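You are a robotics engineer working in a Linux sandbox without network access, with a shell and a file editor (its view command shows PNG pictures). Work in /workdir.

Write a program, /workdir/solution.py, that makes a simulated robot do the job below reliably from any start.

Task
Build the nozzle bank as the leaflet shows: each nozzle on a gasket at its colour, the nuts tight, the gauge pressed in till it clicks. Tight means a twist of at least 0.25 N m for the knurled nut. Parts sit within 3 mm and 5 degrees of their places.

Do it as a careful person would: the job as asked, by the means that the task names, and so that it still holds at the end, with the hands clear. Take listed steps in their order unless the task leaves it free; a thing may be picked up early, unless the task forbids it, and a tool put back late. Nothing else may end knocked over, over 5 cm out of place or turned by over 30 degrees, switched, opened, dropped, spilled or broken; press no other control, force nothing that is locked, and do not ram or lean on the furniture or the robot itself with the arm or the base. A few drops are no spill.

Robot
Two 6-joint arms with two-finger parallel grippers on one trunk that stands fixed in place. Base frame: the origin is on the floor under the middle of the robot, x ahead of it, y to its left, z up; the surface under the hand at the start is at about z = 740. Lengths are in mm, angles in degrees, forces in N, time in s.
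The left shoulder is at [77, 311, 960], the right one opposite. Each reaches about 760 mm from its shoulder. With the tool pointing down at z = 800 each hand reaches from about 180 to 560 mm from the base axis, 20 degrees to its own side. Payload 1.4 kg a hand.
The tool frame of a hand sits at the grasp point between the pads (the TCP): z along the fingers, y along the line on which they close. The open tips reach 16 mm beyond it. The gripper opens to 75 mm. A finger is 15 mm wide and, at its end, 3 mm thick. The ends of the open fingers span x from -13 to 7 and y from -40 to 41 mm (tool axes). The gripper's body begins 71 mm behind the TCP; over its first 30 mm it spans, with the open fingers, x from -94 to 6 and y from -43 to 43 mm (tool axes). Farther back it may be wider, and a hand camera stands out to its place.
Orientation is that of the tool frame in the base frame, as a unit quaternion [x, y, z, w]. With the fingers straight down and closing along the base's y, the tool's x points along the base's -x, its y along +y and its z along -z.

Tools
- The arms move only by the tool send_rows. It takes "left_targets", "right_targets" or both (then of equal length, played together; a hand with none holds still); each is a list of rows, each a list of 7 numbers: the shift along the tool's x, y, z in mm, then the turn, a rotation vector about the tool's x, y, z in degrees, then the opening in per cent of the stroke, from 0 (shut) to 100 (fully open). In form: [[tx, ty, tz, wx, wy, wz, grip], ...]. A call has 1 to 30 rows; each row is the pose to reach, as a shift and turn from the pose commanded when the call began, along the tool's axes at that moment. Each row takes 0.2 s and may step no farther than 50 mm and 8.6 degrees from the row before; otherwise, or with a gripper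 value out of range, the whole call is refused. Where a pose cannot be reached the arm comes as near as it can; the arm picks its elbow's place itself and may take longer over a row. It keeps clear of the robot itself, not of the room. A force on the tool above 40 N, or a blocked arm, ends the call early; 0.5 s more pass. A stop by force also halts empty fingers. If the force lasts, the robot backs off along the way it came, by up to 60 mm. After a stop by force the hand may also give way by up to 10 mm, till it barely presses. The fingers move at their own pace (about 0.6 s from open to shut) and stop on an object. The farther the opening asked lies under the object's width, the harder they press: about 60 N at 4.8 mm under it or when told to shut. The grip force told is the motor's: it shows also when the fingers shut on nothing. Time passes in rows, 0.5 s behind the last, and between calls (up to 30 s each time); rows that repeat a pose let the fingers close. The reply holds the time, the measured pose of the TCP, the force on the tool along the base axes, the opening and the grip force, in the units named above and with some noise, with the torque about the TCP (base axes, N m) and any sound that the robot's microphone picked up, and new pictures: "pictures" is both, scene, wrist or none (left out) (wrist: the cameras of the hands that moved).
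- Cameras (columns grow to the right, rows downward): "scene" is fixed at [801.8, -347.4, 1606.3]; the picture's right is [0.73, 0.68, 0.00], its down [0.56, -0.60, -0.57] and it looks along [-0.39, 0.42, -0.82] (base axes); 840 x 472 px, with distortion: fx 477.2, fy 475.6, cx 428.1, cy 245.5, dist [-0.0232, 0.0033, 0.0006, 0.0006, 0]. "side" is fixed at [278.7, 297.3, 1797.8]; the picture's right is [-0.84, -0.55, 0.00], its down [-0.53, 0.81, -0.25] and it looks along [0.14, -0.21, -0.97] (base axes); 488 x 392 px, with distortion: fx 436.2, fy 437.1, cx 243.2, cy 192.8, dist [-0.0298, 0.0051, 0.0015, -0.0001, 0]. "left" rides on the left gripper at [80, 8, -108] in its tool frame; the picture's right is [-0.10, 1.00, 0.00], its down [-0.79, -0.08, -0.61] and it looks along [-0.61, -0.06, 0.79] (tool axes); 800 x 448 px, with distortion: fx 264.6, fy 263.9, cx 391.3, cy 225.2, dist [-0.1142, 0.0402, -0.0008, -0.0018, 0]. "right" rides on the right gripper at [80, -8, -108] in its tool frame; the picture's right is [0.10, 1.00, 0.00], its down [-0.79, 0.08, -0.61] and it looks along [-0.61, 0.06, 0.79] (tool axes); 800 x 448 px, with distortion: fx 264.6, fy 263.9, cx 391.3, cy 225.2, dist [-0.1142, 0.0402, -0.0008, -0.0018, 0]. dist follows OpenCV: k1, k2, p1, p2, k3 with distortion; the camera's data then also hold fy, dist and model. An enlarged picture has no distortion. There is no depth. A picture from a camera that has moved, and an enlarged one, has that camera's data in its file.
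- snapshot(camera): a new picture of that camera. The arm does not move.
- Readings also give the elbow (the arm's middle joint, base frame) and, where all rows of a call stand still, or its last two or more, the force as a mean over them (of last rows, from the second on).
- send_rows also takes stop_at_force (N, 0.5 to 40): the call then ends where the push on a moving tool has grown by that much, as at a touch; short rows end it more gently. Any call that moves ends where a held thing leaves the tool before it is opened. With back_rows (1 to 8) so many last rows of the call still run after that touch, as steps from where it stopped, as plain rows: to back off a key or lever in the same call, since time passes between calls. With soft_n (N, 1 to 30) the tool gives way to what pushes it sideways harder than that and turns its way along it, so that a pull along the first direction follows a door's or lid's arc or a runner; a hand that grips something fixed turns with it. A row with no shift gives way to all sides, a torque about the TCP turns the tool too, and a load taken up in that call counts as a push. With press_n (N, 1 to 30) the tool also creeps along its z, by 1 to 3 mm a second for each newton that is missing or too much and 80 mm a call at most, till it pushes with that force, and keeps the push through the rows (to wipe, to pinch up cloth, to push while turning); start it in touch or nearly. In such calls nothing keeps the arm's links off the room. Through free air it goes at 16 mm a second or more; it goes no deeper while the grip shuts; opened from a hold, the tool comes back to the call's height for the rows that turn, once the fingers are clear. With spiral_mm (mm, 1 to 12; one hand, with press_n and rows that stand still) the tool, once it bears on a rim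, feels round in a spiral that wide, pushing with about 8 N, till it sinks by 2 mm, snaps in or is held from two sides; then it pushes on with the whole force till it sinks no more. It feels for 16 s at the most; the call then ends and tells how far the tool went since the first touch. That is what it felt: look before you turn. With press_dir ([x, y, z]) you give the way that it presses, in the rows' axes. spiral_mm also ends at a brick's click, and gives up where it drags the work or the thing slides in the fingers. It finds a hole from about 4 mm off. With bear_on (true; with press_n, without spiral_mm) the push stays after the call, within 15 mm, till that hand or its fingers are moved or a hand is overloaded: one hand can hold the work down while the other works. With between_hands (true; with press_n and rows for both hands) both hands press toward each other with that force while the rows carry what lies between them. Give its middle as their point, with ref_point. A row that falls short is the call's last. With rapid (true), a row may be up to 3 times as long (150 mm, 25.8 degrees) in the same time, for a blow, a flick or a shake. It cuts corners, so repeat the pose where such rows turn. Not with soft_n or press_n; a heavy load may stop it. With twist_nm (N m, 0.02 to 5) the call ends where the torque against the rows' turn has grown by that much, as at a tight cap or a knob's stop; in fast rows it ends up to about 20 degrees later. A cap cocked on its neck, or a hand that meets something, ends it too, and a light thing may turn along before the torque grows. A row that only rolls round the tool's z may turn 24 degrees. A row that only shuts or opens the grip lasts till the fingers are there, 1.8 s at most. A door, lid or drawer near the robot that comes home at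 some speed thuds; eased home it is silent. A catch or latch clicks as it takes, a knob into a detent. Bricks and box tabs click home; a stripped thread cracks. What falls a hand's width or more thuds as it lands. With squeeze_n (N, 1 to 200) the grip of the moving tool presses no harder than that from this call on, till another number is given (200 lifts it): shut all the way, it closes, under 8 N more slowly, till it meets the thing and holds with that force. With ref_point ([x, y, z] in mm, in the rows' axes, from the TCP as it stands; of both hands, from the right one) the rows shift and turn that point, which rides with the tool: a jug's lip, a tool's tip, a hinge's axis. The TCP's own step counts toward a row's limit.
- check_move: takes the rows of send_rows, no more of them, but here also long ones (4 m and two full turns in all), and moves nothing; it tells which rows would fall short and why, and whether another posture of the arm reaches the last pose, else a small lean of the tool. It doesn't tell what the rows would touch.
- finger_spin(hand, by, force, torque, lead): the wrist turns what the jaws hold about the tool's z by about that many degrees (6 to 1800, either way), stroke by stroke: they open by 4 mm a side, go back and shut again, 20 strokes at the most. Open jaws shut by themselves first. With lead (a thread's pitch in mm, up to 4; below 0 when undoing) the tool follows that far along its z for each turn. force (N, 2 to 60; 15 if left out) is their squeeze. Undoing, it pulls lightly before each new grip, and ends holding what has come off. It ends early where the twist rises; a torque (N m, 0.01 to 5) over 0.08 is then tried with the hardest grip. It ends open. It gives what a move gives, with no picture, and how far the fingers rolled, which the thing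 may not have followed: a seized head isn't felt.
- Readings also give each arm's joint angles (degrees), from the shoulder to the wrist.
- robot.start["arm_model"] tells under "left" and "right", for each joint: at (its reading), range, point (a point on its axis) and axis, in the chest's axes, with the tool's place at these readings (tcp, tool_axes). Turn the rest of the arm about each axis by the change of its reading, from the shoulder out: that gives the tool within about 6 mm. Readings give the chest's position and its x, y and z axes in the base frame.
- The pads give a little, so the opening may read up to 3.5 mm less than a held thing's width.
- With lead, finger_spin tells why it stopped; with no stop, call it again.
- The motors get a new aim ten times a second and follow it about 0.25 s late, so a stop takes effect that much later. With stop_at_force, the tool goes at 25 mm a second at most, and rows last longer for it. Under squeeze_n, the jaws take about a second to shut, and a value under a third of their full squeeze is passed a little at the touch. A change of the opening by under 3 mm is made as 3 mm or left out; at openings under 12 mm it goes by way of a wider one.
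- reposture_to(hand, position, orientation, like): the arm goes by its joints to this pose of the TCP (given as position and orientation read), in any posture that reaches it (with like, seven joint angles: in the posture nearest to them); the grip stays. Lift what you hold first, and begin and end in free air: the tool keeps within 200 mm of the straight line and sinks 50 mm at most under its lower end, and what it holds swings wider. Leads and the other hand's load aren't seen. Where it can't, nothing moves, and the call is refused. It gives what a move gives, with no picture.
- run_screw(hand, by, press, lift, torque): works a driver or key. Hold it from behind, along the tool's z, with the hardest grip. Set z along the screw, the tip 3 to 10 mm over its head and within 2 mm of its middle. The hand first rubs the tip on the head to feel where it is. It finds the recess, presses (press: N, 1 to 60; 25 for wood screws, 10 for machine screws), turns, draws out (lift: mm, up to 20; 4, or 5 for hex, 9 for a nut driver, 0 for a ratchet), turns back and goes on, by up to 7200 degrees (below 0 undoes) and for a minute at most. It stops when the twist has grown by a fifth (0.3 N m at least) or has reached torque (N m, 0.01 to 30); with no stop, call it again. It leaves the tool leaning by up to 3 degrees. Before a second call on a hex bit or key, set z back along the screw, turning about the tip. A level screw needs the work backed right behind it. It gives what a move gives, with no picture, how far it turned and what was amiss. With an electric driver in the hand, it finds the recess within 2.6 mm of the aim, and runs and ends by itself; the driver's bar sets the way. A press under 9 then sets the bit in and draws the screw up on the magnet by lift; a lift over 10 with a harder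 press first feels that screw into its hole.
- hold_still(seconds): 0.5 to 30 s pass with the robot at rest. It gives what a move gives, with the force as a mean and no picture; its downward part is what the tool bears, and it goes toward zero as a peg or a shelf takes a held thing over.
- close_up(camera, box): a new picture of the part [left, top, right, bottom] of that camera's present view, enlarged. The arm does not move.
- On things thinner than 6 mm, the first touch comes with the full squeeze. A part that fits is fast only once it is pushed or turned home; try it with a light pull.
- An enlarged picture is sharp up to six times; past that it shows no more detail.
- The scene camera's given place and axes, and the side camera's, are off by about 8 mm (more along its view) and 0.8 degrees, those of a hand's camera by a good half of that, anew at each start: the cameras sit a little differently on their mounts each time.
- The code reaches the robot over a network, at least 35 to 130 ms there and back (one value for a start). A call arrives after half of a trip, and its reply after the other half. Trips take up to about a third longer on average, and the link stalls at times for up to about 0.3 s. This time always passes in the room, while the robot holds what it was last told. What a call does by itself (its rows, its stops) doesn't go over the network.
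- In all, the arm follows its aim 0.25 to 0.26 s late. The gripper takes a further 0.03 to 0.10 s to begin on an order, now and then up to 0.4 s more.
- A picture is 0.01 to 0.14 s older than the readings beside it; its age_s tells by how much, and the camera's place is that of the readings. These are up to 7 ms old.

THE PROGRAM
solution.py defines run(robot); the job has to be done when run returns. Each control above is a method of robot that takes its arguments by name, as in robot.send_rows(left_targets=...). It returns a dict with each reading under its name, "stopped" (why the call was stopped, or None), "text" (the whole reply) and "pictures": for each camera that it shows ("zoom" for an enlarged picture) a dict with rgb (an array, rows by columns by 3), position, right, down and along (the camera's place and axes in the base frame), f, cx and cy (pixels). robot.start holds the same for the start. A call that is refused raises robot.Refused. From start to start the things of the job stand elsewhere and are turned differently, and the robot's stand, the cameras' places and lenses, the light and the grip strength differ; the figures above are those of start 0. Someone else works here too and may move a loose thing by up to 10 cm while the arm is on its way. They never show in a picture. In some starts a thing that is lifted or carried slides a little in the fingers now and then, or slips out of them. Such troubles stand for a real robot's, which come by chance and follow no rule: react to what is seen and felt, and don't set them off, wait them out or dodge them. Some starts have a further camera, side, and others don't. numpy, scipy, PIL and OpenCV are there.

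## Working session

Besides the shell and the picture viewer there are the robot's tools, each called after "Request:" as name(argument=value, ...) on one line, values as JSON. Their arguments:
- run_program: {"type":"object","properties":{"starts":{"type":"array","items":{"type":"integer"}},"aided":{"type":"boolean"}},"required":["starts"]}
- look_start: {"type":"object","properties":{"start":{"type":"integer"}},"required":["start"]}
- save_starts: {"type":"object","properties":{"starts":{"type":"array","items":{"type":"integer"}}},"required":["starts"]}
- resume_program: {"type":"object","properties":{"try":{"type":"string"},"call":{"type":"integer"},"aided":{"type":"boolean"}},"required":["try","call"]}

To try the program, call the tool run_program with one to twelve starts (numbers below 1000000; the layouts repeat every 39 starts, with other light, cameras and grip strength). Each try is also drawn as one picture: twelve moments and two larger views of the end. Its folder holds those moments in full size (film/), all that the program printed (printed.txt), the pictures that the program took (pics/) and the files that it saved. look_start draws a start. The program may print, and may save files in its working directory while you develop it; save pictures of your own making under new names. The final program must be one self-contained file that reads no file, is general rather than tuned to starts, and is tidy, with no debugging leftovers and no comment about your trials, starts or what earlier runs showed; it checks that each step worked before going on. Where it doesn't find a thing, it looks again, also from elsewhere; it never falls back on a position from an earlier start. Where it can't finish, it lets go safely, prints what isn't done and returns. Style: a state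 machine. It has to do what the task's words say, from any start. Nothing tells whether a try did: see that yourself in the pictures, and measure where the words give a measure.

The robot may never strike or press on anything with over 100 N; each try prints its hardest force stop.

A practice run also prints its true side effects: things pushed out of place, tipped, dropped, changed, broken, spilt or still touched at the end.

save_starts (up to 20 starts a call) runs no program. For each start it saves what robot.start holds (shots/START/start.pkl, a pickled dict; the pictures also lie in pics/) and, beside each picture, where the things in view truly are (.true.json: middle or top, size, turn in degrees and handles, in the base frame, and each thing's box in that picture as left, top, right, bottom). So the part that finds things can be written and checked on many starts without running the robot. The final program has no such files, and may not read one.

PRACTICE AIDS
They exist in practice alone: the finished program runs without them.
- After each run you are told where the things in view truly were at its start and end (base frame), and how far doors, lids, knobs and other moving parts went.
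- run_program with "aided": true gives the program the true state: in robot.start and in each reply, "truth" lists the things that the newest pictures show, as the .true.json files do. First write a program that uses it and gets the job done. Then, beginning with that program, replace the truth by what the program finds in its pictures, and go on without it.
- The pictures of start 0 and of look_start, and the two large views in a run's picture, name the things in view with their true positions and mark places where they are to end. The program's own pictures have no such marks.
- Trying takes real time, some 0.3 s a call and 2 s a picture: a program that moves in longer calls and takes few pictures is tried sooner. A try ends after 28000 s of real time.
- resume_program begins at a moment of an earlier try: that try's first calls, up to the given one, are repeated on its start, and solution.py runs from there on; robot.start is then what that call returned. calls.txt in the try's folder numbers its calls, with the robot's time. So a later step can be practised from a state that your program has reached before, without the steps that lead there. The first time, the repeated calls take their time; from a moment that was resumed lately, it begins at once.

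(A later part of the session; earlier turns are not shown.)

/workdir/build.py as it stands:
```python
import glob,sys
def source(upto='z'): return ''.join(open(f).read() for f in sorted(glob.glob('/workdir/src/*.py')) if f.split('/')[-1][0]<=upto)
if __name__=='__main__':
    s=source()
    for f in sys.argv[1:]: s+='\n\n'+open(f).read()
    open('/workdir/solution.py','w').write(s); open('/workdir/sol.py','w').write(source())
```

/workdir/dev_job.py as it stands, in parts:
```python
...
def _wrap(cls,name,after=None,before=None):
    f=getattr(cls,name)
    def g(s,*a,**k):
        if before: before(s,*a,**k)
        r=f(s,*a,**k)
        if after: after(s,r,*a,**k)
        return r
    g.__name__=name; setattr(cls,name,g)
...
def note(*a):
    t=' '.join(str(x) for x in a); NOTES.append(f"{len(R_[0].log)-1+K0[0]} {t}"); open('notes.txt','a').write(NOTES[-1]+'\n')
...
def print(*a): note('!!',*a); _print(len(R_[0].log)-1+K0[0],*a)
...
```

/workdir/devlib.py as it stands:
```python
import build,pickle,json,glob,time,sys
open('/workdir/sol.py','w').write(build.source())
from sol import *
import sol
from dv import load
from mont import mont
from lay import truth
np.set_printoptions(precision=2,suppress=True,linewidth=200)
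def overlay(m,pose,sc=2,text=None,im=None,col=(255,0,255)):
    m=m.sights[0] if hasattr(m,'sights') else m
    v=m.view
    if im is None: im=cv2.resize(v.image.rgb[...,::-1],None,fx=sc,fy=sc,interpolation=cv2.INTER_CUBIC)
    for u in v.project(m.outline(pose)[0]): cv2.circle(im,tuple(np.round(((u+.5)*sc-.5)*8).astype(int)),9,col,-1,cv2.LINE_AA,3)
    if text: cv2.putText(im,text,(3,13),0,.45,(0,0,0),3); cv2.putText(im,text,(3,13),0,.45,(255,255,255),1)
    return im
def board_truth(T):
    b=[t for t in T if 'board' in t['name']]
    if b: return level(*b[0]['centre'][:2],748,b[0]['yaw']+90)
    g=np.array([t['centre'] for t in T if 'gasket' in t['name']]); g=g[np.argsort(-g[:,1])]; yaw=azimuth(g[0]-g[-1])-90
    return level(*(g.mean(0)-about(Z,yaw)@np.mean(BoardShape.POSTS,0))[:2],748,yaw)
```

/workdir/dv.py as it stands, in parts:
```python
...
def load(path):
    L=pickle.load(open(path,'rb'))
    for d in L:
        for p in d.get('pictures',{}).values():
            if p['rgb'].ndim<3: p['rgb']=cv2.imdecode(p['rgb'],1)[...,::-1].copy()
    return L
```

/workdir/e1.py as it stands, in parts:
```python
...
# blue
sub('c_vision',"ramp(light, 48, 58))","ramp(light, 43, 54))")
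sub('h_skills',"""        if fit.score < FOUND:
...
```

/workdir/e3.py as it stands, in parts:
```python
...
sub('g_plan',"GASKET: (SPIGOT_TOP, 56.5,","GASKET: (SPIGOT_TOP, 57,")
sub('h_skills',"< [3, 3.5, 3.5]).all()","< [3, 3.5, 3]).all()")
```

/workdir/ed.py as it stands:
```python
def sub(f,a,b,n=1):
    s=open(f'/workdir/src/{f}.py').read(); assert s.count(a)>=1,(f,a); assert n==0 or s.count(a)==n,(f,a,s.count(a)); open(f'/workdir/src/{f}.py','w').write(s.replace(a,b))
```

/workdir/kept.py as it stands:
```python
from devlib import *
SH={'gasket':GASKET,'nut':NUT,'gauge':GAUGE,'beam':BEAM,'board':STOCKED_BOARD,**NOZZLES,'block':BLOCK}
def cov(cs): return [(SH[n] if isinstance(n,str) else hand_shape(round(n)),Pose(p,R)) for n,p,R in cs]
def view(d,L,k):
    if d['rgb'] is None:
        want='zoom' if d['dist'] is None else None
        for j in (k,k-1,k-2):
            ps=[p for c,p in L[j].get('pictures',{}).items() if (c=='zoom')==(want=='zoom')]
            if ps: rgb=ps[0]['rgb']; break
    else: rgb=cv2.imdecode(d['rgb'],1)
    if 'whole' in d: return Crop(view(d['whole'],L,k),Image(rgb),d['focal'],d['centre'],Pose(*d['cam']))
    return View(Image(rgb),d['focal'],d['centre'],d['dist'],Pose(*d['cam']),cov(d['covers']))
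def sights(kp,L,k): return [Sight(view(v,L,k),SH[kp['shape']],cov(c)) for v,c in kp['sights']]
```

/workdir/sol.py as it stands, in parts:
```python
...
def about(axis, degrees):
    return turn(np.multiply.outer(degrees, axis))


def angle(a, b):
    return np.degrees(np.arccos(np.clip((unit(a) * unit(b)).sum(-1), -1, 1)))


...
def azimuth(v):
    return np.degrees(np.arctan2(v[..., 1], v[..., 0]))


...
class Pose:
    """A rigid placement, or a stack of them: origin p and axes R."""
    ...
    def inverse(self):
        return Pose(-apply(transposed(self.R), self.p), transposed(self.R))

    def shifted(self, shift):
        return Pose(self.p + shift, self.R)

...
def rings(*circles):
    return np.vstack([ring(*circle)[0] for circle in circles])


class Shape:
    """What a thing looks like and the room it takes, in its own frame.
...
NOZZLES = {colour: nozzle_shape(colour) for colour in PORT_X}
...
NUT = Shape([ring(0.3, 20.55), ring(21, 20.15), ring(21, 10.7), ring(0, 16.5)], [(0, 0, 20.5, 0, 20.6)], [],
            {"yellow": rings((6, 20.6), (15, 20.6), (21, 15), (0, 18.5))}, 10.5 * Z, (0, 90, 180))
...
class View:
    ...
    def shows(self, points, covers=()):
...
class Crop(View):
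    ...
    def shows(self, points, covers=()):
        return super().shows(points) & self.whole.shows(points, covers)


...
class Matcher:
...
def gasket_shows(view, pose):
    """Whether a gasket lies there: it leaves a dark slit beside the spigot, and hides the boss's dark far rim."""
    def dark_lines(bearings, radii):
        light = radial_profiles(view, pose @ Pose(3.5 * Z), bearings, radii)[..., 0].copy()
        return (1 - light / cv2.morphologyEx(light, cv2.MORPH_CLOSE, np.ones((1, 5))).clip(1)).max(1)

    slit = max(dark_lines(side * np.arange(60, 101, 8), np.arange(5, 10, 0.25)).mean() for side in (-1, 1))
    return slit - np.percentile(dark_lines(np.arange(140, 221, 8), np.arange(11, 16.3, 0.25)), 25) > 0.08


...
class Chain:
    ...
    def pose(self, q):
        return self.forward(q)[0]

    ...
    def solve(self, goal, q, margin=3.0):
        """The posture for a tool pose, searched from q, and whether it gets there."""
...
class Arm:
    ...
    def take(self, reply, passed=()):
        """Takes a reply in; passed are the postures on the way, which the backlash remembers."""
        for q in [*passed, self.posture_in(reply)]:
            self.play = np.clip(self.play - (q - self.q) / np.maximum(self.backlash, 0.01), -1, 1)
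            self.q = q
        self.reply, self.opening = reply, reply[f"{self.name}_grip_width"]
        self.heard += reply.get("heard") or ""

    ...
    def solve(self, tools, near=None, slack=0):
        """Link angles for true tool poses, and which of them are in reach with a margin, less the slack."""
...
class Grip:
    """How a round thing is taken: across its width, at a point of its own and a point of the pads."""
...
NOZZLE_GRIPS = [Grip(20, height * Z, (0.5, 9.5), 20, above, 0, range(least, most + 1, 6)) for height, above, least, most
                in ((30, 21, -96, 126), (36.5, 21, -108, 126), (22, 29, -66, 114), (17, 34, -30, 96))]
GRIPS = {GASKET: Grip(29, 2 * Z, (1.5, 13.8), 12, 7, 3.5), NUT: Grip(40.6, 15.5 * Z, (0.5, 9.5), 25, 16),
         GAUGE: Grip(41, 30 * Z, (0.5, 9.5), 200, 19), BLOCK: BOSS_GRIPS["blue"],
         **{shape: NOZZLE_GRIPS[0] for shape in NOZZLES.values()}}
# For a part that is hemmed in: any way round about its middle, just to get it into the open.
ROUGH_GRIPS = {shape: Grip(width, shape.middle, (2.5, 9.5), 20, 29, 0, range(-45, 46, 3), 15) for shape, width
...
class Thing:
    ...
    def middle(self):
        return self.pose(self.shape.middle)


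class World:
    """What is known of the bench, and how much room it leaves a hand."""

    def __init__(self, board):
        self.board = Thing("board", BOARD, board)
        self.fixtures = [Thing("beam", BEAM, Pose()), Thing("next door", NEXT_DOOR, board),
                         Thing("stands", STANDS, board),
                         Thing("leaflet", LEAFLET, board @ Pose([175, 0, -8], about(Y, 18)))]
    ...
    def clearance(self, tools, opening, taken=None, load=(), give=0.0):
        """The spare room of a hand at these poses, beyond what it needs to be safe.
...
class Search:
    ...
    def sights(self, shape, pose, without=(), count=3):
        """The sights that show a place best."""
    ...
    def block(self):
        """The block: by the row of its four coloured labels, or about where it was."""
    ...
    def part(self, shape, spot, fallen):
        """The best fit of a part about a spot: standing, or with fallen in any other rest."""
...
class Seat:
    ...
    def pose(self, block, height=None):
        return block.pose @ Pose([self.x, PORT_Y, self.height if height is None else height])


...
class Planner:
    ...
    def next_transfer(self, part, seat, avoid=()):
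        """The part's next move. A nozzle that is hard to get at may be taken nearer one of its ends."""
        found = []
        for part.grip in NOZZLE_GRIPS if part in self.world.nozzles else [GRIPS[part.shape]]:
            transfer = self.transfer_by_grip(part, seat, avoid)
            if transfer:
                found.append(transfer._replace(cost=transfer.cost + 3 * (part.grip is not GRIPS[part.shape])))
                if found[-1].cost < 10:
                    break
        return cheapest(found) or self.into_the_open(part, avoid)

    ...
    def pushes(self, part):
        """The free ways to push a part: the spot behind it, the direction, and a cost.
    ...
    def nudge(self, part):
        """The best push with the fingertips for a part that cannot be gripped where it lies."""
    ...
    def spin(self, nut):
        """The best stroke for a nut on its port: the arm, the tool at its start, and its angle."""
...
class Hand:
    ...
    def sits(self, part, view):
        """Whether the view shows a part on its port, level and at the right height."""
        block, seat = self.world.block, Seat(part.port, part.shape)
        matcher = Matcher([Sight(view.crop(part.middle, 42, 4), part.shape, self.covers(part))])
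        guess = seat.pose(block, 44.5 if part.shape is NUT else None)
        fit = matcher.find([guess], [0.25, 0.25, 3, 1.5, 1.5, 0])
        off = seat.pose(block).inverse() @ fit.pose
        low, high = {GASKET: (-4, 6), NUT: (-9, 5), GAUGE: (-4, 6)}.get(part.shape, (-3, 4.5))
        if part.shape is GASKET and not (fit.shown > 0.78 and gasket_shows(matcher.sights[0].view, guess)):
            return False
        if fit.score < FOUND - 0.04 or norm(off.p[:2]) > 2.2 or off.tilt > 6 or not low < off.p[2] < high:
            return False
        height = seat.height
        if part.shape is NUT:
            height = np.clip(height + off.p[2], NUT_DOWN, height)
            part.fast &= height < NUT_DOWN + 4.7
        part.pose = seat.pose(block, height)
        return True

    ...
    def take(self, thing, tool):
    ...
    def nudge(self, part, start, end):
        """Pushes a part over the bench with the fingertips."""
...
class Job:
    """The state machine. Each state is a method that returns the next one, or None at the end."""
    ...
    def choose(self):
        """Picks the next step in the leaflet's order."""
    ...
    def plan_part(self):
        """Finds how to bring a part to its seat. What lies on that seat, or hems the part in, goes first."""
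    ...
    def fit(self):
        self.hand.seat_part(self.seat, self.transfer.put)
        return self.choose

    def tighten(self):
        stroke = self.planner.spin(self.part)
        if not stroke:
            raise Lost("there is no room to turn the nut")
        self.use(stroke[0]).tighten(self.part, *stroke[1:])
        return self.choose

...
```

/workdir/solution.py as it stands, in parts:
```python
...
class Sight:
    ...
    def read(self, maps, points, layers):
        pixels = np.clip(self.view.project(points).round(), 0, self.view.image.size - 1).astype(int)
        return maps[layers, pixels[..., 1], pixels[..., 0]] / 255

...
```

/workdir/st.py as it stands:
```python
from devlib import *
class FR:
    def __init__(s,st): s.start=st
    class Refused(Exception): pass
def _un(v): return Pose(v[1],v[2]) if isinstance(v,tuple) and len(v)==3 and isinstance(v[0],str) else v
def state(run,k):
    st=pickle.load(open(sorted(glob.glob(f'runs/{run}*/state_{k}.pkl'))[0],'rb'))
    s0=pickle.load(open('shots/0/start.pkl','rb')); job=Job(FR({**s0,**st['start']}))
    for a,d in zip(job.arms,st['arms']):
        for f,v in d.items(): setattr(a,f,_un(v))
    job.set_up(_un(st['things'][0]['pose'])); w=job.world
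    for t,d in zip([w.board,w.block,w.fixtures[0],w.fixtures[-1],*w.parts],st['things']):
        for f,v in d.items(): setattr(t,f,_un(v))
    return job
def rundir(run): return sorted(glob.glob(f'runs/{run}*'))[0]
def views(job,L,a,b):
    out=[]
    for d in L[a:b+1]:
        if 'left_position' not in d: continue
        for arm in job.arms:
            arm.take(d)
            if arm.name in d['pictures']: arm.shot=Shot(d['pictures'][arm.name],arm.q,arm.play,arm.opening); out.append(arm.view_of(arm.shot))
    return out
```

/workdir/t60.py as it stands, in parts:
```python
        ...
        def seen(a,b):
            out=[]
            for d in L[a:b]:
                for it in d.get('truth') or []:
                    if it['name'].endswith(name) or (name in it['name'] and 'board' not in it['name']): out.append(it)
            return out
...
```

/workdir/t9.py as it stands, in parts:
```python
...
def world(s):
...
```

```bash
cd /workdir && python3 - <<'E'
from ed import sub
sub('h_skills','''not (fit.shown > 0.78 and gasket_shows(matcher.sights[0].view, guess)):''','''not gasket_shows(matcher.sights[0].view, guess):''')
sub('c_vision','''    return slit - np.percentile(dark_lines(np.arange(140, 221, 8), np.arange(11, 16.3, 0.25)), 25) > 0.08''',
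'''    rim = np.percentile(dark_lines(np.arange(140, 221, 8), np.arange(11, 16.3, 0.25)), 25)
    return slit - rim > 0.08 and view.shows(pose(rings((3.5, 14)))).mean() > 0.85''')
E
python3 build.py; ls runs/037_start{78,94,102,97}/state_* | tr '\n' ' '; cat > t72.py <<'E'
from st import *
for a in sys.argv[1:]:
    run,k=a.split(':'); job=state(run,int(k)); w=job.world; job.choose()
    p=[q for q in job.candidates if not q.port][0]
    print(a,p.name,p.middle,'tilt',p.pose.tilt,'az',azimuth(p.pose.axis),'blk',w.block.pose.inverse()(p.middle),w.block.pose.p,w.block.pose.yaw,'beam',w.fixtures[0].middle)
    ps=list(job.planner.pushes(p)); print(' pushes',[(round(azimuth(x[1])),round(x[2])) for x in ps])
    t=job.planner.nudge(p); print(' nudge',t and (azimuth(t.put.p-t.take.p),t.arm.name,t.take.tilt))
E
python3 t72.py 037_start78:316 037_start94:326 037_start102:332
```

```text
runs/037_start102/state_137.pkl runs/037_start102/state_159.pkl runs/037_start102/state_181.pkl runs/037_start102/state_206.pkl runs/037_start102/state_226.pkl runs/037_start102/state_246.pkl runs/037_start102/state_266.pkl runs/037_start102/state_332.pkl runs/037_start102/state_38.pkl runs/037_start102/state_384.pkl runs/037_start102/state_436.pkl runs/037_start102/state_526.pkl runs/037_start102/state_56.pkl runs/037_start102/state_76.pkl runs/037_start78/state_116.pkl runs/037_start78/state_177.pkl runs/037_start78/state_196.pkl runs/037_start78/state_261.pkl runs/037_start78/state_316.pkl runs/037_start78/state_367.pkl runs/037_start78/state_38.pkl runs/037_start78/state_418.pkl runs/037_start78/state_469.pkl runs/037_start78/state_55.pkl runs/037_start78/state_75.pkl runs/037_start78/state_95.pkl runs/037_start94/state_194.pkl runs/037_start94/state_218.pkl runs/037_start94/state_239.pkl runs/037_start94/state_258.pkl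 runs/037_start94/state_326.pkl runs/037_start94/state_38.pkl runs/037_start94/state_380.pkl runs/037_start94/state_434.pkl runs/037_start94/state_488.pkl runs/037_start94/state_57.pkl runs/037_start94/state_75.pkl runs/037_start94/state_95.pkl runs/037_start97/state_135.pkl runs/037_start97/state_153.pkl runs/037_start97/state_174.pkl runs/037_start97/state_192.pkl runs/037_start97/state_248.pkl runs/037_start97/state_268.pkl runs/037_start97/state_288.pkl runs/037_start97/state_38.pkl runs/037_start97/state_394.pkl runs/037_start97/state_409.pkl runs/037_start97/state_412.pkl runs/037_start97/state_467.pkl runs/037_start97/state_470.pkl runs/037_start97/state_59.pkl runs/037_start97/state_78.pkl 037_start78:316 gasket [ 199.04 -123.48  742.  ] tilt 0.00011459665254114654 az 0.0 blk [148.02 -63.2    1.98] [317.14 -14.14 739.99] -114.07936482166085 beam [171.34  -0.   825.98]
 pushes [(-114, -35), (-114, -32), (-114, -32), (-99, -34), (-99, -32), (-99, -32), (-84, -29), (-84, -27), (-84, -27), (51, -10), (51, -8), (51, -8), (66, -14), (66, -12), (66, -12), (81, -18), (81, -15), (81, -15), (96, -18), (96, -16), (96, -16), (111, -20), (111, -17), (111, -17), (126, -22), (126, -19), (126, -19), (141, -24), (141, -21), (141, -21), (156, -26), (156, -24), (156, -24), (171, -28), (171, -26), (171, -26), (-174, -30), (-174, -28), (-174, -28), (-159, -32), (-159, -30), (-159, -30), (-144, -34), (-144, -31), (-144, -31), (-129, -34), (-129, -32), (-129, -32)]
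 nudge None
037_start94:326 blue nozzle [221.54  -5.01 752.36] tilt 96.99999999998593 az 167.3207870512763 blk [ -0.89 -57.65  12.92] [278.54 -13.76 739.49] -97.81351864748675 beam [163.01   0.   826.77]
 pushes [(-98, -9), (-98, -7), (-98, -7), (82, -10), (82, -7), (82, -7), (97, -13), (97, -11), (97, -11), (112, -15), (112, -13), (127, -11), (-143, -11), (-128, -15), (-128, -13), (-128, -13), (-113, -13), (-113, -11), (-113, -11)]
 nudge None
037_start102:332 yellow nozzle [167.42  66.03 752.36] tilt 96.99999999998593 az -33.4064377315058 blk [ 37.9  129.34  11.57] [290.11  10.2  741.09] 81.84642833662159 beam [170.68   0.   825.56]
 pushes [(82, -20), (82, -17), (82, -17), (97, -20), (97, -17), (97, -17), (112, -19), (112, -16), (112, -16), (127, -17), (127, -15), (127, -15), (142, -15), (142, -13), (142, -13), (157, -13), (157, -11), (157, -11), (172, -11), (172, -9), (172, -9), (-173, -9), (-173, -6), (-173, -6), (-158, -7), (-158, -4), (-158, -4), (-143, -8), (-143, -5), (-143, -5), (-128, -9), (-128, -7), (-128, -7), (-113, -10), (-113, -8), (-113, -8), (-98, -10), (-98, -8), (-98, -8), (-83, -10), (-83, -8), (-83, -8), (-68, -9), (-68, -7), (-68, -7), (-53, -9), (-53, -7), (-53, -7), (-38, -6), (-38, -4), (-38, -4), (-23, -7), (-23, -4), (-23, -4), (-8, -8), (-8, -6), (-8, -6), (7, -11), (7, -9), (7, -9), (22, -15), (22, -13), (22, -13), (37, -18), (37, -16), (37, -16), (52, -20), (52, -17), (52, -17), (67, -20), (67, -17), (67, -17)]
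 nudge None
```

```bash
cd /workdir && cat > t73.py <<'E'
from st import *
L=load('runs/037_start97/log.pkl')
for k in (409,410,411,412,413,414,467,468,469,470,471,472):
    d=L[k]; R=Rotation.from_quat(d['right_orientation']).as_matrix(); P=Pose(d['right_position'],R)
    print(k,d['call'],d['right_position'],'axis',P.axis,'x',R[:,0],'q',d['right_joint angles'],'F',d['right_force'],'elbow',d['right_elbow'],d['stopped'] and d['stopped'][:50])
for k in (409,412,467,470):
    job=state('037_start97',k); job.choose(); job.plan_part(); t=job.transfer; a=t.arm
    back=t.take.shifted(-45*t.take.axis)
    print(k,t.take.p,'axis',t.take.axis,'x',t.take.R[:,0],a.solve(back),'clear',job.world.clearance(back,33),'seat',bool(t.seat),t.cost)
print(a.chain.low,a.chain.high)
E
python3 t73.py; ls runs/037_start97/film runs/037_start97/pics | tail -30 | tr '\n' ' '
```

```text
409 send_rows [335.7, -356.1, 808.8] axis [-0.06  0.05 -1.  ] x [0.   1.   0.05] q [-20.8, 21.3, 0.0, 121.7, 41.2, 88.5, 69.2] F [-0.4, 0.3, -2.8] elbow [167.8, -340.9, 1206.0] None
410 send_rows [342.9, -397.5, 841.6] axis [-0.05  0.59 -0.81] x [0.01 0.81 0.59] q [-38.5, 41.6, 0.0, 96.2, 68.8, 64.5, 45.2] F [0.3, -1.2, -0.3] elbow [213.0, -421.8, 1157.0] stopped in row 10 (right hand): the arm was blocke
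411 send_rows [342.0, -402.5, 863.4] axis [-0.05  0.6  -0.8 ] x [0.03 0.8  0.6 ] q [-39.3, 40.5, 0.0, 93.2, 74.3, 64.5, 44.6] F [0.6, 0.5, -2.8] elbow [208.0, -421.0, 1160.9] None
412 reposture_to [342.1, -402.2, 863.3] axis [-0.06  0.6  -0.8 ] x [0.03 0.8  0.6 ] q [-39.3, 40.6, 0.0, 93.2, 74.4, 64.5, 44.7] F [-1.7, 1.0, 0.3] elbow [208.0, -421.0, 1160.9] None
413 send_rows [353.6, -408.7, 838.5] axis [ 0.   0.6 -0.8] x [-0.02  0.8   0.6 ] q [-39.5, 43.7, 0.0, 93.3, 68.3, 62.6, 42.9] F [1.7, -0.9, 0.1] elbow [216.0, -429.0, 1150.9] stopped in row 4 (right hand): the arm was blocked
414 send_rows [349.0, -407.9, 858.0] axis [-0.03  0.63 -0.78] x [-0.01  0.78  0.63] q [-40.0, 43.2, 0.0, 90.9, 74.4, 62.5, 42.1] F [0.0, 3.7, -4.0] elbow [213.9, -429.0, 1153.1] None
489_right.json 489_right.png 491_right.json 491_right.png 493_right.json 493_right.png 495_right.json 495_right.png 497_right.json 497_right.png 499_right.json 499_right.png 501_right.json 501_right.png 504_left.json 504_left.png 505_zoom.json 505_zoom.png 508_left.json 508_left.png 509_zoom.json 509_zoom.png 511_left.json 511_left.png 512_zoom.json 512_zoom.png 515_right.json 515_right.png 516_zoom.json 516_zoom.png Traceback (most recent call last):
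  File "/workdir/t73.py", line 4, in <module>
    d=L[k]; R=Rotation.from_quat(d['right_orientation']).as_matrix(); P=Pose(d['right_position'],R)
                                 ~^^^^^^^^^^^^^^^^^^^^^
KeyError: 'right_orientation'
```

```bash
cd /workdir && ls runs/037_start97/film; ls runs/037_start97/pics | head -8; sed -i 's/^for k in (409,410.*/for k in range(466,474):\n    if "right_orientation" not in L[k]: print(k,L[k]["call"]); continue/' t73.py; python3 t73.py; python3 - <<'E'
import cv2,glob,numpy as np
f=sorted(glob.glob('/workdir/runs/037_start97/film/*.png'))
ims=[cv2.imread(x) for x in f[-3:-1]]
print([i.shape for i in ims]); cv2.imwrite('/workdir/v/a.png',np.vstack([cv2.resize(i,(1000,int(1000*i.shape[0]/i.shape[1]))) for i in ims]))
E
```

```text
00_0s.png
01_25s.png
02_92s.png
03_121s.png
04_179s.png
05_226s.png
06_344s.png
07_428s.png
08_594s.png
09_767s.png
10_1007s.png
11_1083s.png
000_left.json
000_left.png
000_right.json
000_right.png
000_scene.json
000_scene.png
000_side.json
000_side.png
466 send_rows [303.5, -146.2, 873.3] axis [-0.08 -0.   -1.  ] x [-1.    0.05  0.08] q [26.8, 20.0, 0.0, 106.8, 57.4, 88.1, 29.7] F [-0.5, -0.5, 2.2] elbow [157.9, -250.1, 1207.9] None
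467 close_up
468 send_rows [354.6, -389.2, 833.0] axis [-0.02  0.6  -0.8 ] x [-0.06  0.8   0.6 ] q [-36.7, 43.2, 0.0, 95.9, 66.1, 62.1, 43.2] F [2.3, -0.2, 0.5] elbow [220.9, -420.0, 1153.0] stopped in row 23 (right hand): the arm was blocke
469 send_rows [353.3, -395.3, 854.6] axis [-0.03  0.61 -0.79] x [-0.05  0.79  0.61] q [-37.7, 41.8, 0.0, 93.3, 71.3, 62.2, 42.6] F [0.4, 0.2, -2.4] elbow [215.0, -419.9, 1156.9] None
470 reposture_to [353.4, -395.1, 854.5] axis [-0.03  0.61 -0.79] x [-0.04  0.79  0.61] q [-37.7, 41.9, 0.0, 93.2, 71.4, 62.1, 42.6] F [-1.5, 1.2, 0.8] elbow [215.0, -419.9, 1156.9] None
471 send_rows [356.4, -404.9, 834.3] axis [-0.01  0.59 -0.8 ] x [-0.06  0.8   0.59] q [-38.5, 44.5, 0.0, 92.8, 67.8, 62.7, 41.9] F [2.1, 0.1, -1.0] elbow [220.1, -428.0, 1148.0] stopped in row 3 (right hand): the arm was blocked
472 send_rows [353.0, -407.7, 855.1] axis [-0.03  0.61 -0.79] x [-0.04  0.79  0.62] q [-39.3, 43.5, 0.0, 90.3, 73.6, 62.7, 41.2] F [0.3, 3.0, -2.7] elbow [216.0, -428.0, 1150.8] None
473 reposture_to [353.2, -407.2, 855.1] axis [-0.02  0.61 -0.79] x [-0.04  0.79  0.62] q [-39.2, 43.6, 0.0, 90.3, 73.6, 62.6, 41.2] F [-1.9, 2.3, 0.0] elbow [216.0, -428.0, 1150.8] None
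409 [ 345.87 -379.03  758.51] axis [-0.   0.6 -0.8] x [-0.01  0.8   0.6 ] (array([-40.64,  49.86,  94.97,  65.3 ,  62.23,  42.59]), np.True_) clear 19.843848468021747 seat True 6.007491046936391
412 [ 345.87 -379.03  758.51] axis [-0.   0.6 -0.8] x [-0.01  0.8   0.6 ] (array([-40.64,  49.86,  94.97,  65.3 ,  62.23,  42.59]), np.True_) clear 19.843848468021747 seat True 6.007491046936391
467 [ 344.88 -377.89  758.55] axis [-0.01  0.6  -0.8 ] x [-0.02  0.8   0.6 ] (array([-40.36,  49.96,  94.79,  65.63,  62.5 ,  42.03]), np.True_) clear 21.17236319485778 seat True 6.374217069995785
470 [ 344.88 -377.89  758.55] axis [-0.01  0.6  -0.8 ] x [-0.02  0.8   0.6 ] (array([-40.36,  49.96,  94.79,  65.63,  62.5 ,  42.03]), np.True_) clear 21.17236319485778 seat True 6.374217069995785
[-148.  -88.    2.  -88.    2. -118.] [173. 118. 175.  88. 178. 118.]
[(400, 640, 3), (400, 640, 3)]
```

View /workdir/v/a.png

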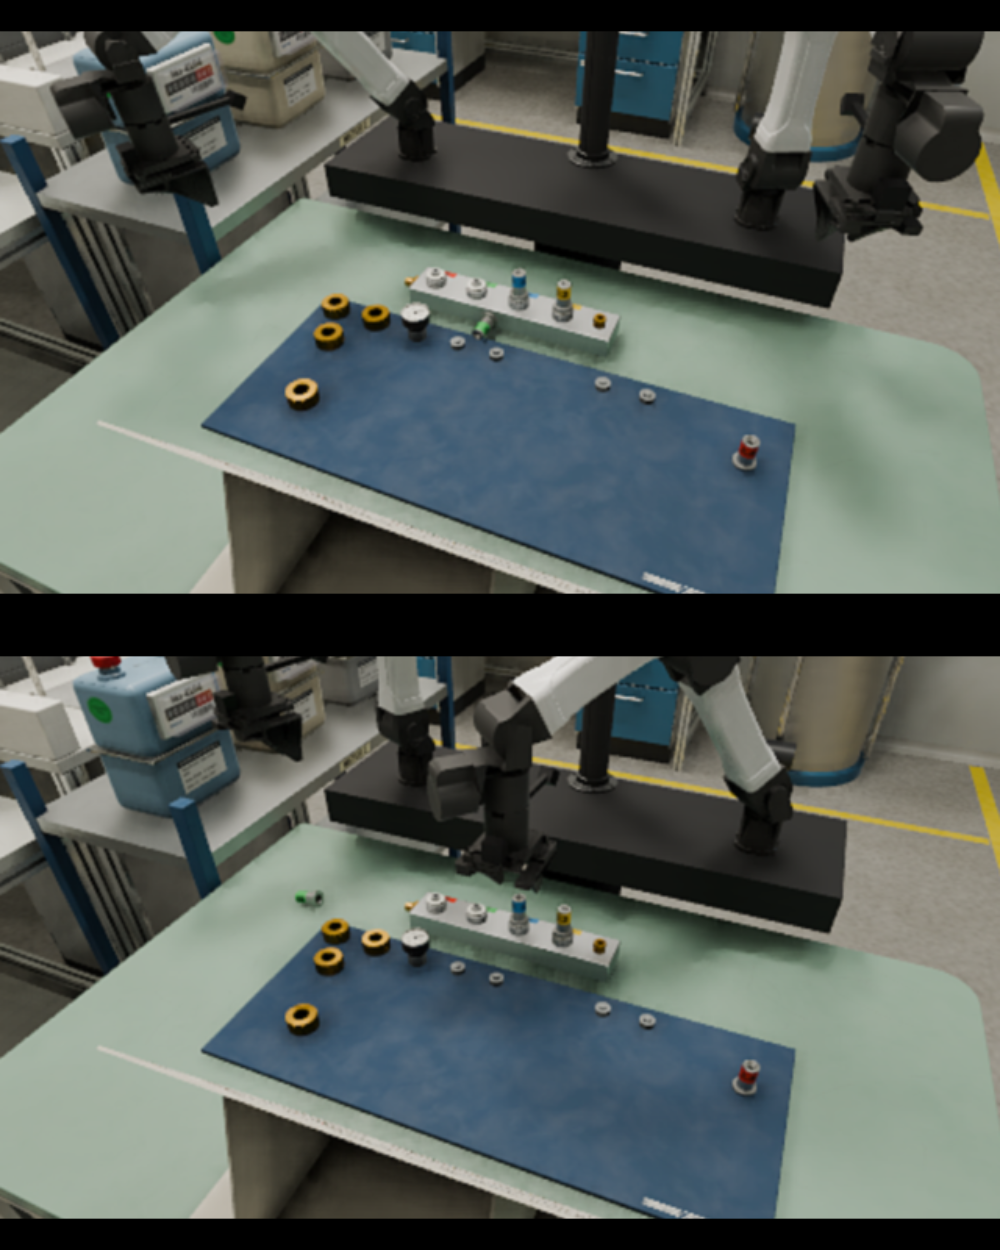

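```bash
cd /workdir && python3 - <<'E'
from ed import sub
sub('b_shapes','''NEXT_DOOR = Shape(boxes=[((-450, -900, 0), (200, -685, 350))], middle=(-125, -790, 175))   # equipment beside the bench''',
'''NEXT_DOOR = Shape(boxes=[((-450, -900, 0), (200, -640, 350))], middle=(-125, -770, 175))   # equipment beside the bench''')
E
python3 build.py; cat t55.py; python3 - <<'E'
from st import *
for run,a,b in(('037_start86',81,165),('037_start81',99,180)):
    L=load(f'runs/{run}/log.pkl'); seen=set()
    for k in range(a,b):
        for t in L[k].get('truth') or []:
            if 'gasket' in t['name']:
                key=(tuple(t['centre']),t['tilt'])
                if key not in seen: seen.add(key); print(run,k,key)
E
```

```text
from st import *
from kept import *
def go(run,a,b,k0,k):
    L=load(rundir(run)+'/log.pkl'); job=state(run,k); w=job.world; old=state(run,k0).world
    V=views(job,L,a,b); del L
    s=Search(w,V); loose=[p for p in w.parts if not p.port]; was={id(p):p.pose for p in loose}
    s.earlier=[(p.shape,p.middle) for p in old.loose()]
    for p in loose: p.pose=None
    for _ in range(2):
        t0=time.time(); s.parts(loose); print(run,a,'missing',[p.name for p in loose if p.pose is None],'%.0fs'%(time.time()-t0))
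        if all(p.pose is not None for p in loose): break
    print('  ',[(p.name,*w.board.pose.inverse()(p.middle).round().astype(int).tolist(),round(p.pose.tilt)) for p in loose if p.pose is not None])
for a in sys.argv[1:]:
    r,*x=a.split(':'); go(r,*map(int,x))
037_start86 81 ((281.0, 265.0, 742.0), 180)
037_start86 81 ((450.0, 161.0, 759.0), 0)
037_start86 81 ((450.0, 2.0, 759.0), 0)
037_start86 81 ((450.0, -60.0, 759.0), 0)
037_start81 99 ((301.0, 229.0, 792.0), 0)
037_start81 99 ((281.0, 162.0, 788.0), 44)
037_start81 99 ((400.0, 2.0, 759.0), 0)
037_start81 99 ((400.0, -60.0, 759.0), 0)
```

```bash
cd /workdir && python3 - <<'E'
from ed import sub
sub('e_world','''# For a part that is hemmed in''','''TURNING_GRIP = Grip(40.6, NUT.middle, (0.5, 9.5), 25, 21)   # for a nut that lies on its side or its top
# For a part that is hemmed in''')
sub('e_world','''        return self.pose(self.shape.middle)

''','''        return self.pose(self.shape.middle)

    @property
    def grips(self):
        """The grips that suit it as it lies, the usual one first."""
        if self.shape in NOZZLES.values():
            return NOZZLE_GRIPS
        return [TURNING_GRIP if self.shape is NUT and self.pose.tilt > 45 else GRIPS[self.shape]]

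''')
sub('g_plan','''        for part.grip in NOZZLE_GRIPS if part in self.world.nozzles else [GRIPS[part.shape]]:''','''        for part.grip in part.grips:''')
sub('g_plan','''3 * (part.grip is not GRIPS[part.shape])''','''3 * (part.grip is not part.grips[0])''')
sub('i_job','''        stroke = self.planner.spin(self.part)''','''        self.part.grip = GRIPS[NUT]
        stroke = self.planner.spin(self.part)''')
E
python3 build.py
cat > dev_flip.py <<'E'
# ---- development: one port only; the nut is first turned over on purpose
_steps=Job.steps
def _one(s):
    st=_steps(s)
    if not hasattr(s,'_port'): s._port=st[0][2] if s.robot.start['left_position'][0]*10%2<1 else st[3][2]
    return [x for x in st if x[2]==s._port and x[0]=='put on']
Job.steps=_one
_rev=nut_is_reversed; LIE=[1]; _rt=righted
def righted(sight,pose):
    p=_rt(sight,pose)
    if sight.shape is NUT and not QUIET[0]: note('  righted',p is not pose,round(pose.tilt),round(angle(sight.view.camera.p-pose(NUT.middle),pose.axis)))
    if sight.shape is NUT and LIE[0]:
        slant=angle(sight.view.camera.p-pose(NUT.middle),pose.axis)
        if 18<abs(slant-90)<78 or QUIET[0]: return p@Pose(2*NUT.middle,about(X,180))
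    return p
def _sd(s,r):
    if s.part.shape is NUT:
        note('  nut now',round(s.part.pose.tilt),[(t['centre'],t['tilt']) for t in R_[0].truth if 'nut' in t['name']])
        if s.part.pose.tilt<20 and LIE[0]:
            LIE[0]=0; s.world.nuts[:]=[s.part]; note('TRUE PERCEPTION')
_wrap(Job,'set_down',_sd)
def _pp(s):
    if s.candidates[0].shape is NUT and len(s.world.nuts)>1: s.world.nuts[:]=[max(s.world.nuts,key=lambda n:n.middle[1])]
_wrap(Job,'plan_part',None,_pp)
_wrap(Hand,'pick',None,lambda s,p,t: note('  grip',p.grip.point[2],'rough'*(p.grip.narrowest==15),p.middle,round(p.pose.tilt),'tool',round(180-t.tilt)))
MOST_IN_A_ROW,MOST_SETBACKS,MOST_ROUNDS=4,8,12
E
(timeout 100 python3 t71.py nut 5 0 1 & timeout 100 python3 t59.py nut 6 4 5; wait); python3 t55.py 037_start86:85:160:58:164 2>&1 | tail -3; ls runs/037_start86/state_* | head -30 | tr '\n' ' '
```

```text
0 nut 180 tw -51 [ 196. -162.  750.] brd [-372. -217.] blk [180. -42.] [('block', 0)] FAIL 1s
0 nut 180 tw 152 [288.  70. 750.] brd [-280.   15.] blk [-68. -53.] [('block', 0)] FAIL 2s
5 nut 0 tw 0 [ 247. -181.  750.] brd [-324. -201.] blk [139. -53.] [('block', 1)] FAIL 1s
nut Counter({True: 11, 'rough': 3, False: 1, 'alt': 0})
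    st=pickle.load(open(sorted(glob.glob(f'runs/{run}*/state_{k}.pkl'))[0],'rb'))
                        ~~~~~~~~~~~~~~~~~~~~~~~~~~~~~~~~~~~~~~~~~~~~~~~^^^
IndexError: list index out of range
runs/037_start86/state_1003.pkl runs/037_start86/state_164.pkl runs/037_start86/state_186.pkl runs/037_start86/state_211.pkl runs/037_start86/state_246.pkl runs/037_start86/state_269.pkl runs/037_start86/state_290.pkl runs/037_start86/state_357.pkl runs/037_start86/state_378.pkl runs/037_start86/state_38.pkl runs/037_start86/state_445.pkl runs/037_start86/state_461.pkl runs/037_start86/state_496.pkl runs/037_start86/state_51.pkl runs/037_start86/state_523.pkl runs/037_start86/state_545.pkl runs/037_start86/state_619.pkl runs/037_start86/state_69.pkl runs/037_start86/state_729.pkl runs/037_start86/state_883.pkl 
```

```bash
cd /workdir && python3 build.py dev_rec.py dev_job.py dev_flip.py && python3 -c "import ast;ast.parse(open('/workdir/solution.py').read())"; (python3 t55.py 037_start86:85:160:69:164 > o1.txt 2>&1 &)
```

```text
(no output)
```

Request:
run_program(starts=[43,53,62,66], aided=true)

```text
start 43: the program ran to its end; ended at 1291 s after 583 calls; force stops 0; side effects: none; picture: runs/038_start43/film.png
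truly, at the start (base frame, mm): manifold block middle [661.0, 78.0, 778.0], turned -84.0 degrees; white gasket middle [500.0, 223.0, 759.0], turned -90.0 degrees; yellow nozzle middle [560.0, 290.0, 769.0], turned -90.0 degrees; white gasket middle [500.0, 161.0, 759.0], turned -90.0 degrees; blue nozzle middle [272.0, 220.0, 761.0], turned -73.0 degrees; white gasket middle [500.0, 2.0, 759.0], turned -90.0 degrees; green nozzle middle [498.0, 290.0, 769.0], turned -90.0 degrees; white gasket middle [500.0, -60.0, 759.0], turned -90.0 degrees; red nozzle middle [551.0, 448.0, 752.0], turned 17.0 degrees; knurled nut middle [502.0, -217.0, 758.0], turned -176.0 degrees; knurled nut middle [315.0, -237.0, 750.0], turned 74.0 degrees; knurled nut middle [593.0, -168.0, 758.0], turned -149.0 degrees; knurled nut middle [589.0, -257.0, 758.0], turned -170.0 degrees; vacuum gauge middle [438.0, -118.0, 759.0], turned 79.0 degrees; gas meter middle [290.0, -735.0, 940.0], turned 180.0 degrees; dust cap middle [355.0, -750.0, 1075.0], turned -180.0 degrees
truly, at the end (base frame, mm): manifold block middle [339.0, 16.0, 770.0], turned -97.0 degrees; white gasket middle [328.0, -101.0, 792.0], turned 85.0 degrees; yellow nozzle middle [415.0, 351.0, 761.0], turned 10.0 degrees; white gasket middle [500.0, 161.0, 759.0], turned -90.0 degrees; blue nozzle middle [272.0, 220.0, 761.0], turned -73.0 degrees; white gasket middle [500.0, 2.0, 759.0], turned -90.0 degrees; green nozzle middle [498.0, 290.0, 769.0], turned -90.0 degrees; white gasket middle [500.0, -60.0, 759.0], turned -90.0 degrees; red nozzle middle [328.0, -101.0, 815.0], turned 35.0 degrees; knurled nut middle [502.0, -217.0, 758.0], turned -176.0 degrees; knurled nut middle [315.0, -237.0, 750.0], turned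 74.0 degrees; knurled nut middle [328.0, -101.0, 798.0], turned 125.0 degrees; knurled nut middle [589.0, -257.0, 758.0], turned -170.0 degrees; vacuum gauge middle [438.0, -118.0, 759.0], turned 79.0 degrees; gas meter middle [290.0, -735.0, 940.0], turned 180.0 degrees; dust cap middle [355.0, -750.0, 1075.0], turned -180.0 degrees
272 Setback: the right arm does not reach that far
360 Setback: the nut does not go on
389 Setback: the nut stands a little differently
425 Setback: a part has left the red port
583 The nozzle bank is built.

start 53: the program ran to its end; ended at 882 s after 418 calls; force stops 0; side effects: none; picture: runs/038_start53/film.png
truly, at the start (base frame, mm): manifold block middle [630.0, 220.0, 778.0], turned 104.0 degrees; white gasket middle [450.0, 223.0, 759.0], turned -90.0 degrees; yellow nozzle middle [510.0, 290.0, 769.0], turned -90.0 degrees; white gasket middle [450.0, 161.0, 759.0], turned -90.0 degrees; blue nozzle middle [305.0, 325.0, 761.0], turned -139.0 degrees; white gasket middle [450.0, 2.0, 759.0], turned -90.0 degrees; green nozzle middle [420.0, 287.0, 769.0], turned 94.0 degrees; white gasket middle [450.0, -60.0, 759.0], turned -90.0 degrees; red nozzle middle [511.0, 400.0, 769.0], turned -125.0 degrees; knurled nut middle [411.0, -184.0, 757.0], turned -85.0 degrees; knurled nut middle [446.0, -315.0, 756.0], turned -71.0 degrees; knurled nut middle [522.0, -178.0, 758.0], turned -3.0 degrees; knurled nut middle [595.0, -212.0, 758.0], turned -150.0 degrees; vacuum gauge middle [480.0, -110.0, 767.0], turned -1.0 degrees; gas meter middle [240.0, -735.0, 940.0], turned 180.0 degrees; nozzle bank board middle [568.0, 55.0, 754.0], turned -90.0 degrees
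truly, at the end (base frame, mm): manifold block middle [310.0, -6.0, 770.0], turned 88.0 degrees; white gasket middle [303.0, -99.0, 792.0], turned -80.0 degrees; yellow nozzle middle [303.0, -99.0, 815.0], turned -135.0 degrees; white gasket middle [450.0, 161.0, 759.0], turned -90.0 degrees; blue nozzle middle [305.0, 325.0, 761.0], turned -139.0 degrees; white gasket middle [450.0, 2.0, 759.0], turned -90.0 degrees; green nozzle middle [420.0, 287.0, 769.0], turned 95.0 degrees; white gasket middle [450.0, -60.0, 759.0], turned -90.0 degrees; red nozzle middle [511.0, 400.0, 769.0], turned -125.0 degrees; knurled nut middle [303.0, -99.0, 798.0], turned -90.0 degrees; knurled nut middle [446.0, -276.0, 758.0], turned 55.0 degrees; knurled nut middle [371.0, -351.0, 750.0], turned 61.0 degrees; knurled nut middle [595.0, -212.0, 758.0], turned -150.0 degrees; vacuum gauge middle [480.0, -110.0, 767.0], turned -1.0 degrees; gas meter middle [240.0, -735.0, 940.0], turned 180.0 degrees; dust cap middle [305.0, -750.0, 1075.0], turned -180.0 degrees
210 Setback: the nut does not go on
219 Setback: the nut is not where it was
260 Setback: a part has left the yellow port
353 Setback: the nut stands a little differently
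418 The nozzle bank is built.

start 62: the program ran to its end; ended at 507 s after 244 calls; force stops 0; side effects: none; picture: runs/038_start62/film.png
truly, at the start (base frame, mm): manifold block middle [622.0, 165.0, 778.0], turned 72.0 degrees; white gasket middle [500.0, 323.0, 759.0], turned -90.0 degrees; yellow nozzle middle [529.0, 415.0, 769.0], turned -119.0 degrees; white gasket middle [500.0, 261.0, 759.0], turned -90.0 degrees; blue nozzle middle [370.0, 490.0, 761.0], turned 81.0 degrees; white gasket middle [500.0, 102.0, 759.0], turned -90.0 degrees; green nozzle middle [309.0, 230.0, 761.0], turned 60.0 degrees; white gasket middle [500.0, 40.0, 759.0], turned -90.0 degrees; red nozzle middle [539.0, 473.0, 769.0], turned 167.0 degrees; knurled nut middle [461.0, -92.0, 757.0], turned -174.0 degrees; knurled nut middle [357.0, -139.0, 750.0], turned 92.0 degrees; knurled nut middle [587.0, -71.0, 758.0], turned 13.0 degrees; knurled nut middle [572.0, -169.0, 758.0], turned -90.0 degrees; vacuum gauge middle [503.0, -25.0, 773.0], turned -90.0 degrees; gas meter middle [290.0, -635.0, 940.0], turned 180.0 degrees; dust cap middle [225.0, -650.0, 1075.0], turned -180.0 degrees
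truly, at the end (base frame, mm): manifold block middle [342.0, 60.0, 770.0], turned 64.0 degrees; white gasket middle [389.0, 167.0, 792.0], turned -99.0 degrees; yellow nozzle middle [529.0, 415.0, 769.0], turned -119.0 degrees; white gasket middle [500.0, 261.0, 759.0], turned -90.0 degrees; blue nozzle middle [370.0, 490.0, 761.0], turned 81.0 degrees; white gasket middle [500.0, 102.0, 759.0], turned -90.0 degrees; green nozzle middle [309.0, 230.0, 761.0], turned 60.0 degrees; white gasket middle [500.0, 40.0, 759.0], turned -90.0 degrees; red nozzle middle [389.0, 167.0, 815.0], turned 22.0 degrees; knurled nut middle [461.0, -92.0, 757.0], turned -174.0 degrees; knurled nut middle [389.0, 167.0, 798.0], turned 13.0 degrees; knurled nut middle [447.0, -256.0, 750.0], turned -82.0 degrees; knurled nut middle [572.0, -169.0, 758.0], turned -90.0 degrees; vacuum gauge middle [503.0, -25.0, 773.0], turned -90.0 degrees; gas meter middle [290.0, -635.0, 940.0], turned 180.0 degrees; dust cap middle [225.0, -650.0, 1075.0], turned -180.0 degrees
130 Setback: there is no free way for the right arm
132 Setback: there is no free way for the right arm
185 Setback: the nut stands a little differently
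244 The nozzle bank is built.

start 66: the program ran to its end; ended at 574 s after 259 calls; force stops 0; side effects: none; picture: runs/038_start66/film.png
truly, at the start (base frame, mm): manifold block middle [562.0, -5.0, 778.0], turned 60.0 degrees; white gasket middle [401.0, 172.0, 759.0], turned -90.0 degrees; yellow nozzle middle [461.0, 238.0, 769.0], turned -90.0 degrees; white gasket middle [401.0, 110.0, 759.0], turned -90.0 degrees; blue nozzle middle [312.0, 205.0, 761.0], turned -105.0 degrees; white gasket middle [399.0, -49.0, 759.0], turned -90.0 degrees; green nozzle middle [330.0, 238.0, 752.0], turned 86.0 degrees; white gasket middle [399.0, -111.0, 759.0], turned -90.0 degrees; red nozzle middle [436.0, 290.0, 769.0], turned -43.0 degrees; knurled nut middle [398.0, -248.0, 758.0], turned -90.0 degrees; knurled nut middle [383.0, -364.0, 756.0], turned -149.0 degrees; knurled nut middle [543.0, -251.0, 758.0], turned -92.0 degrees; knurled nut middle [546.0, -317.0, 758.0], turned 50.0 degrees; vacuum gauge middle [360.0, -175.0, 759.0], turned -145.0 degrees; nozzle bank board middle [518.0, 3.0, 754.0], turned -90.0 degrees
truly, at the end (base frame, mm): manifold block middle [286.0, -35.0, 770.0], turned 87.0 degrees; white gasket middle [277.0, -128.0, 792.0], turned -50.0 degrees; yellow nozzle middle [276.0, -128.0, 815.0], turned 64.0 degrees; white gasket middle [401.0, 110.0, 759.0], turned -90.0 degrees; blue nozzle middle [312.0, 205.0, 761.0], turned -105.0 degrees; white gasket middle [399.0, -49.0, 759.0], turned -90.0 degrees; green nozzle middle [330.0, 238.0, 752.0], turned 86.0 degrees; white gasket middle [399.0, -111.0, 759.0], turned -90.0 degrees; red nozzle middle [436.0, 290.0, 769.0], turned -43.0 degrees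; knurled nut middle [276.0, -128.0, 798.0], turned 162.0 degrees; knurled nut middle [383.0, -364.0, 756.0], turned -149.0 degrees; knurled nut middle [543.0, -251.0, 758.0], turned -92.0 degrees; knurled nut middle [546.0, -317.0, 758.0], turned 50.0 degrees; vacuum gauge middle [360.0, -175.0, 759.0], turned -145.0 degrees; gas meter middle [190.0, -785.0, 940.0], turned 180.0 degrees
98 Setback: the yellow nozzle is not where it was
205 Setback: the nut stands a little differently
259 The nozzle bank is built.
```

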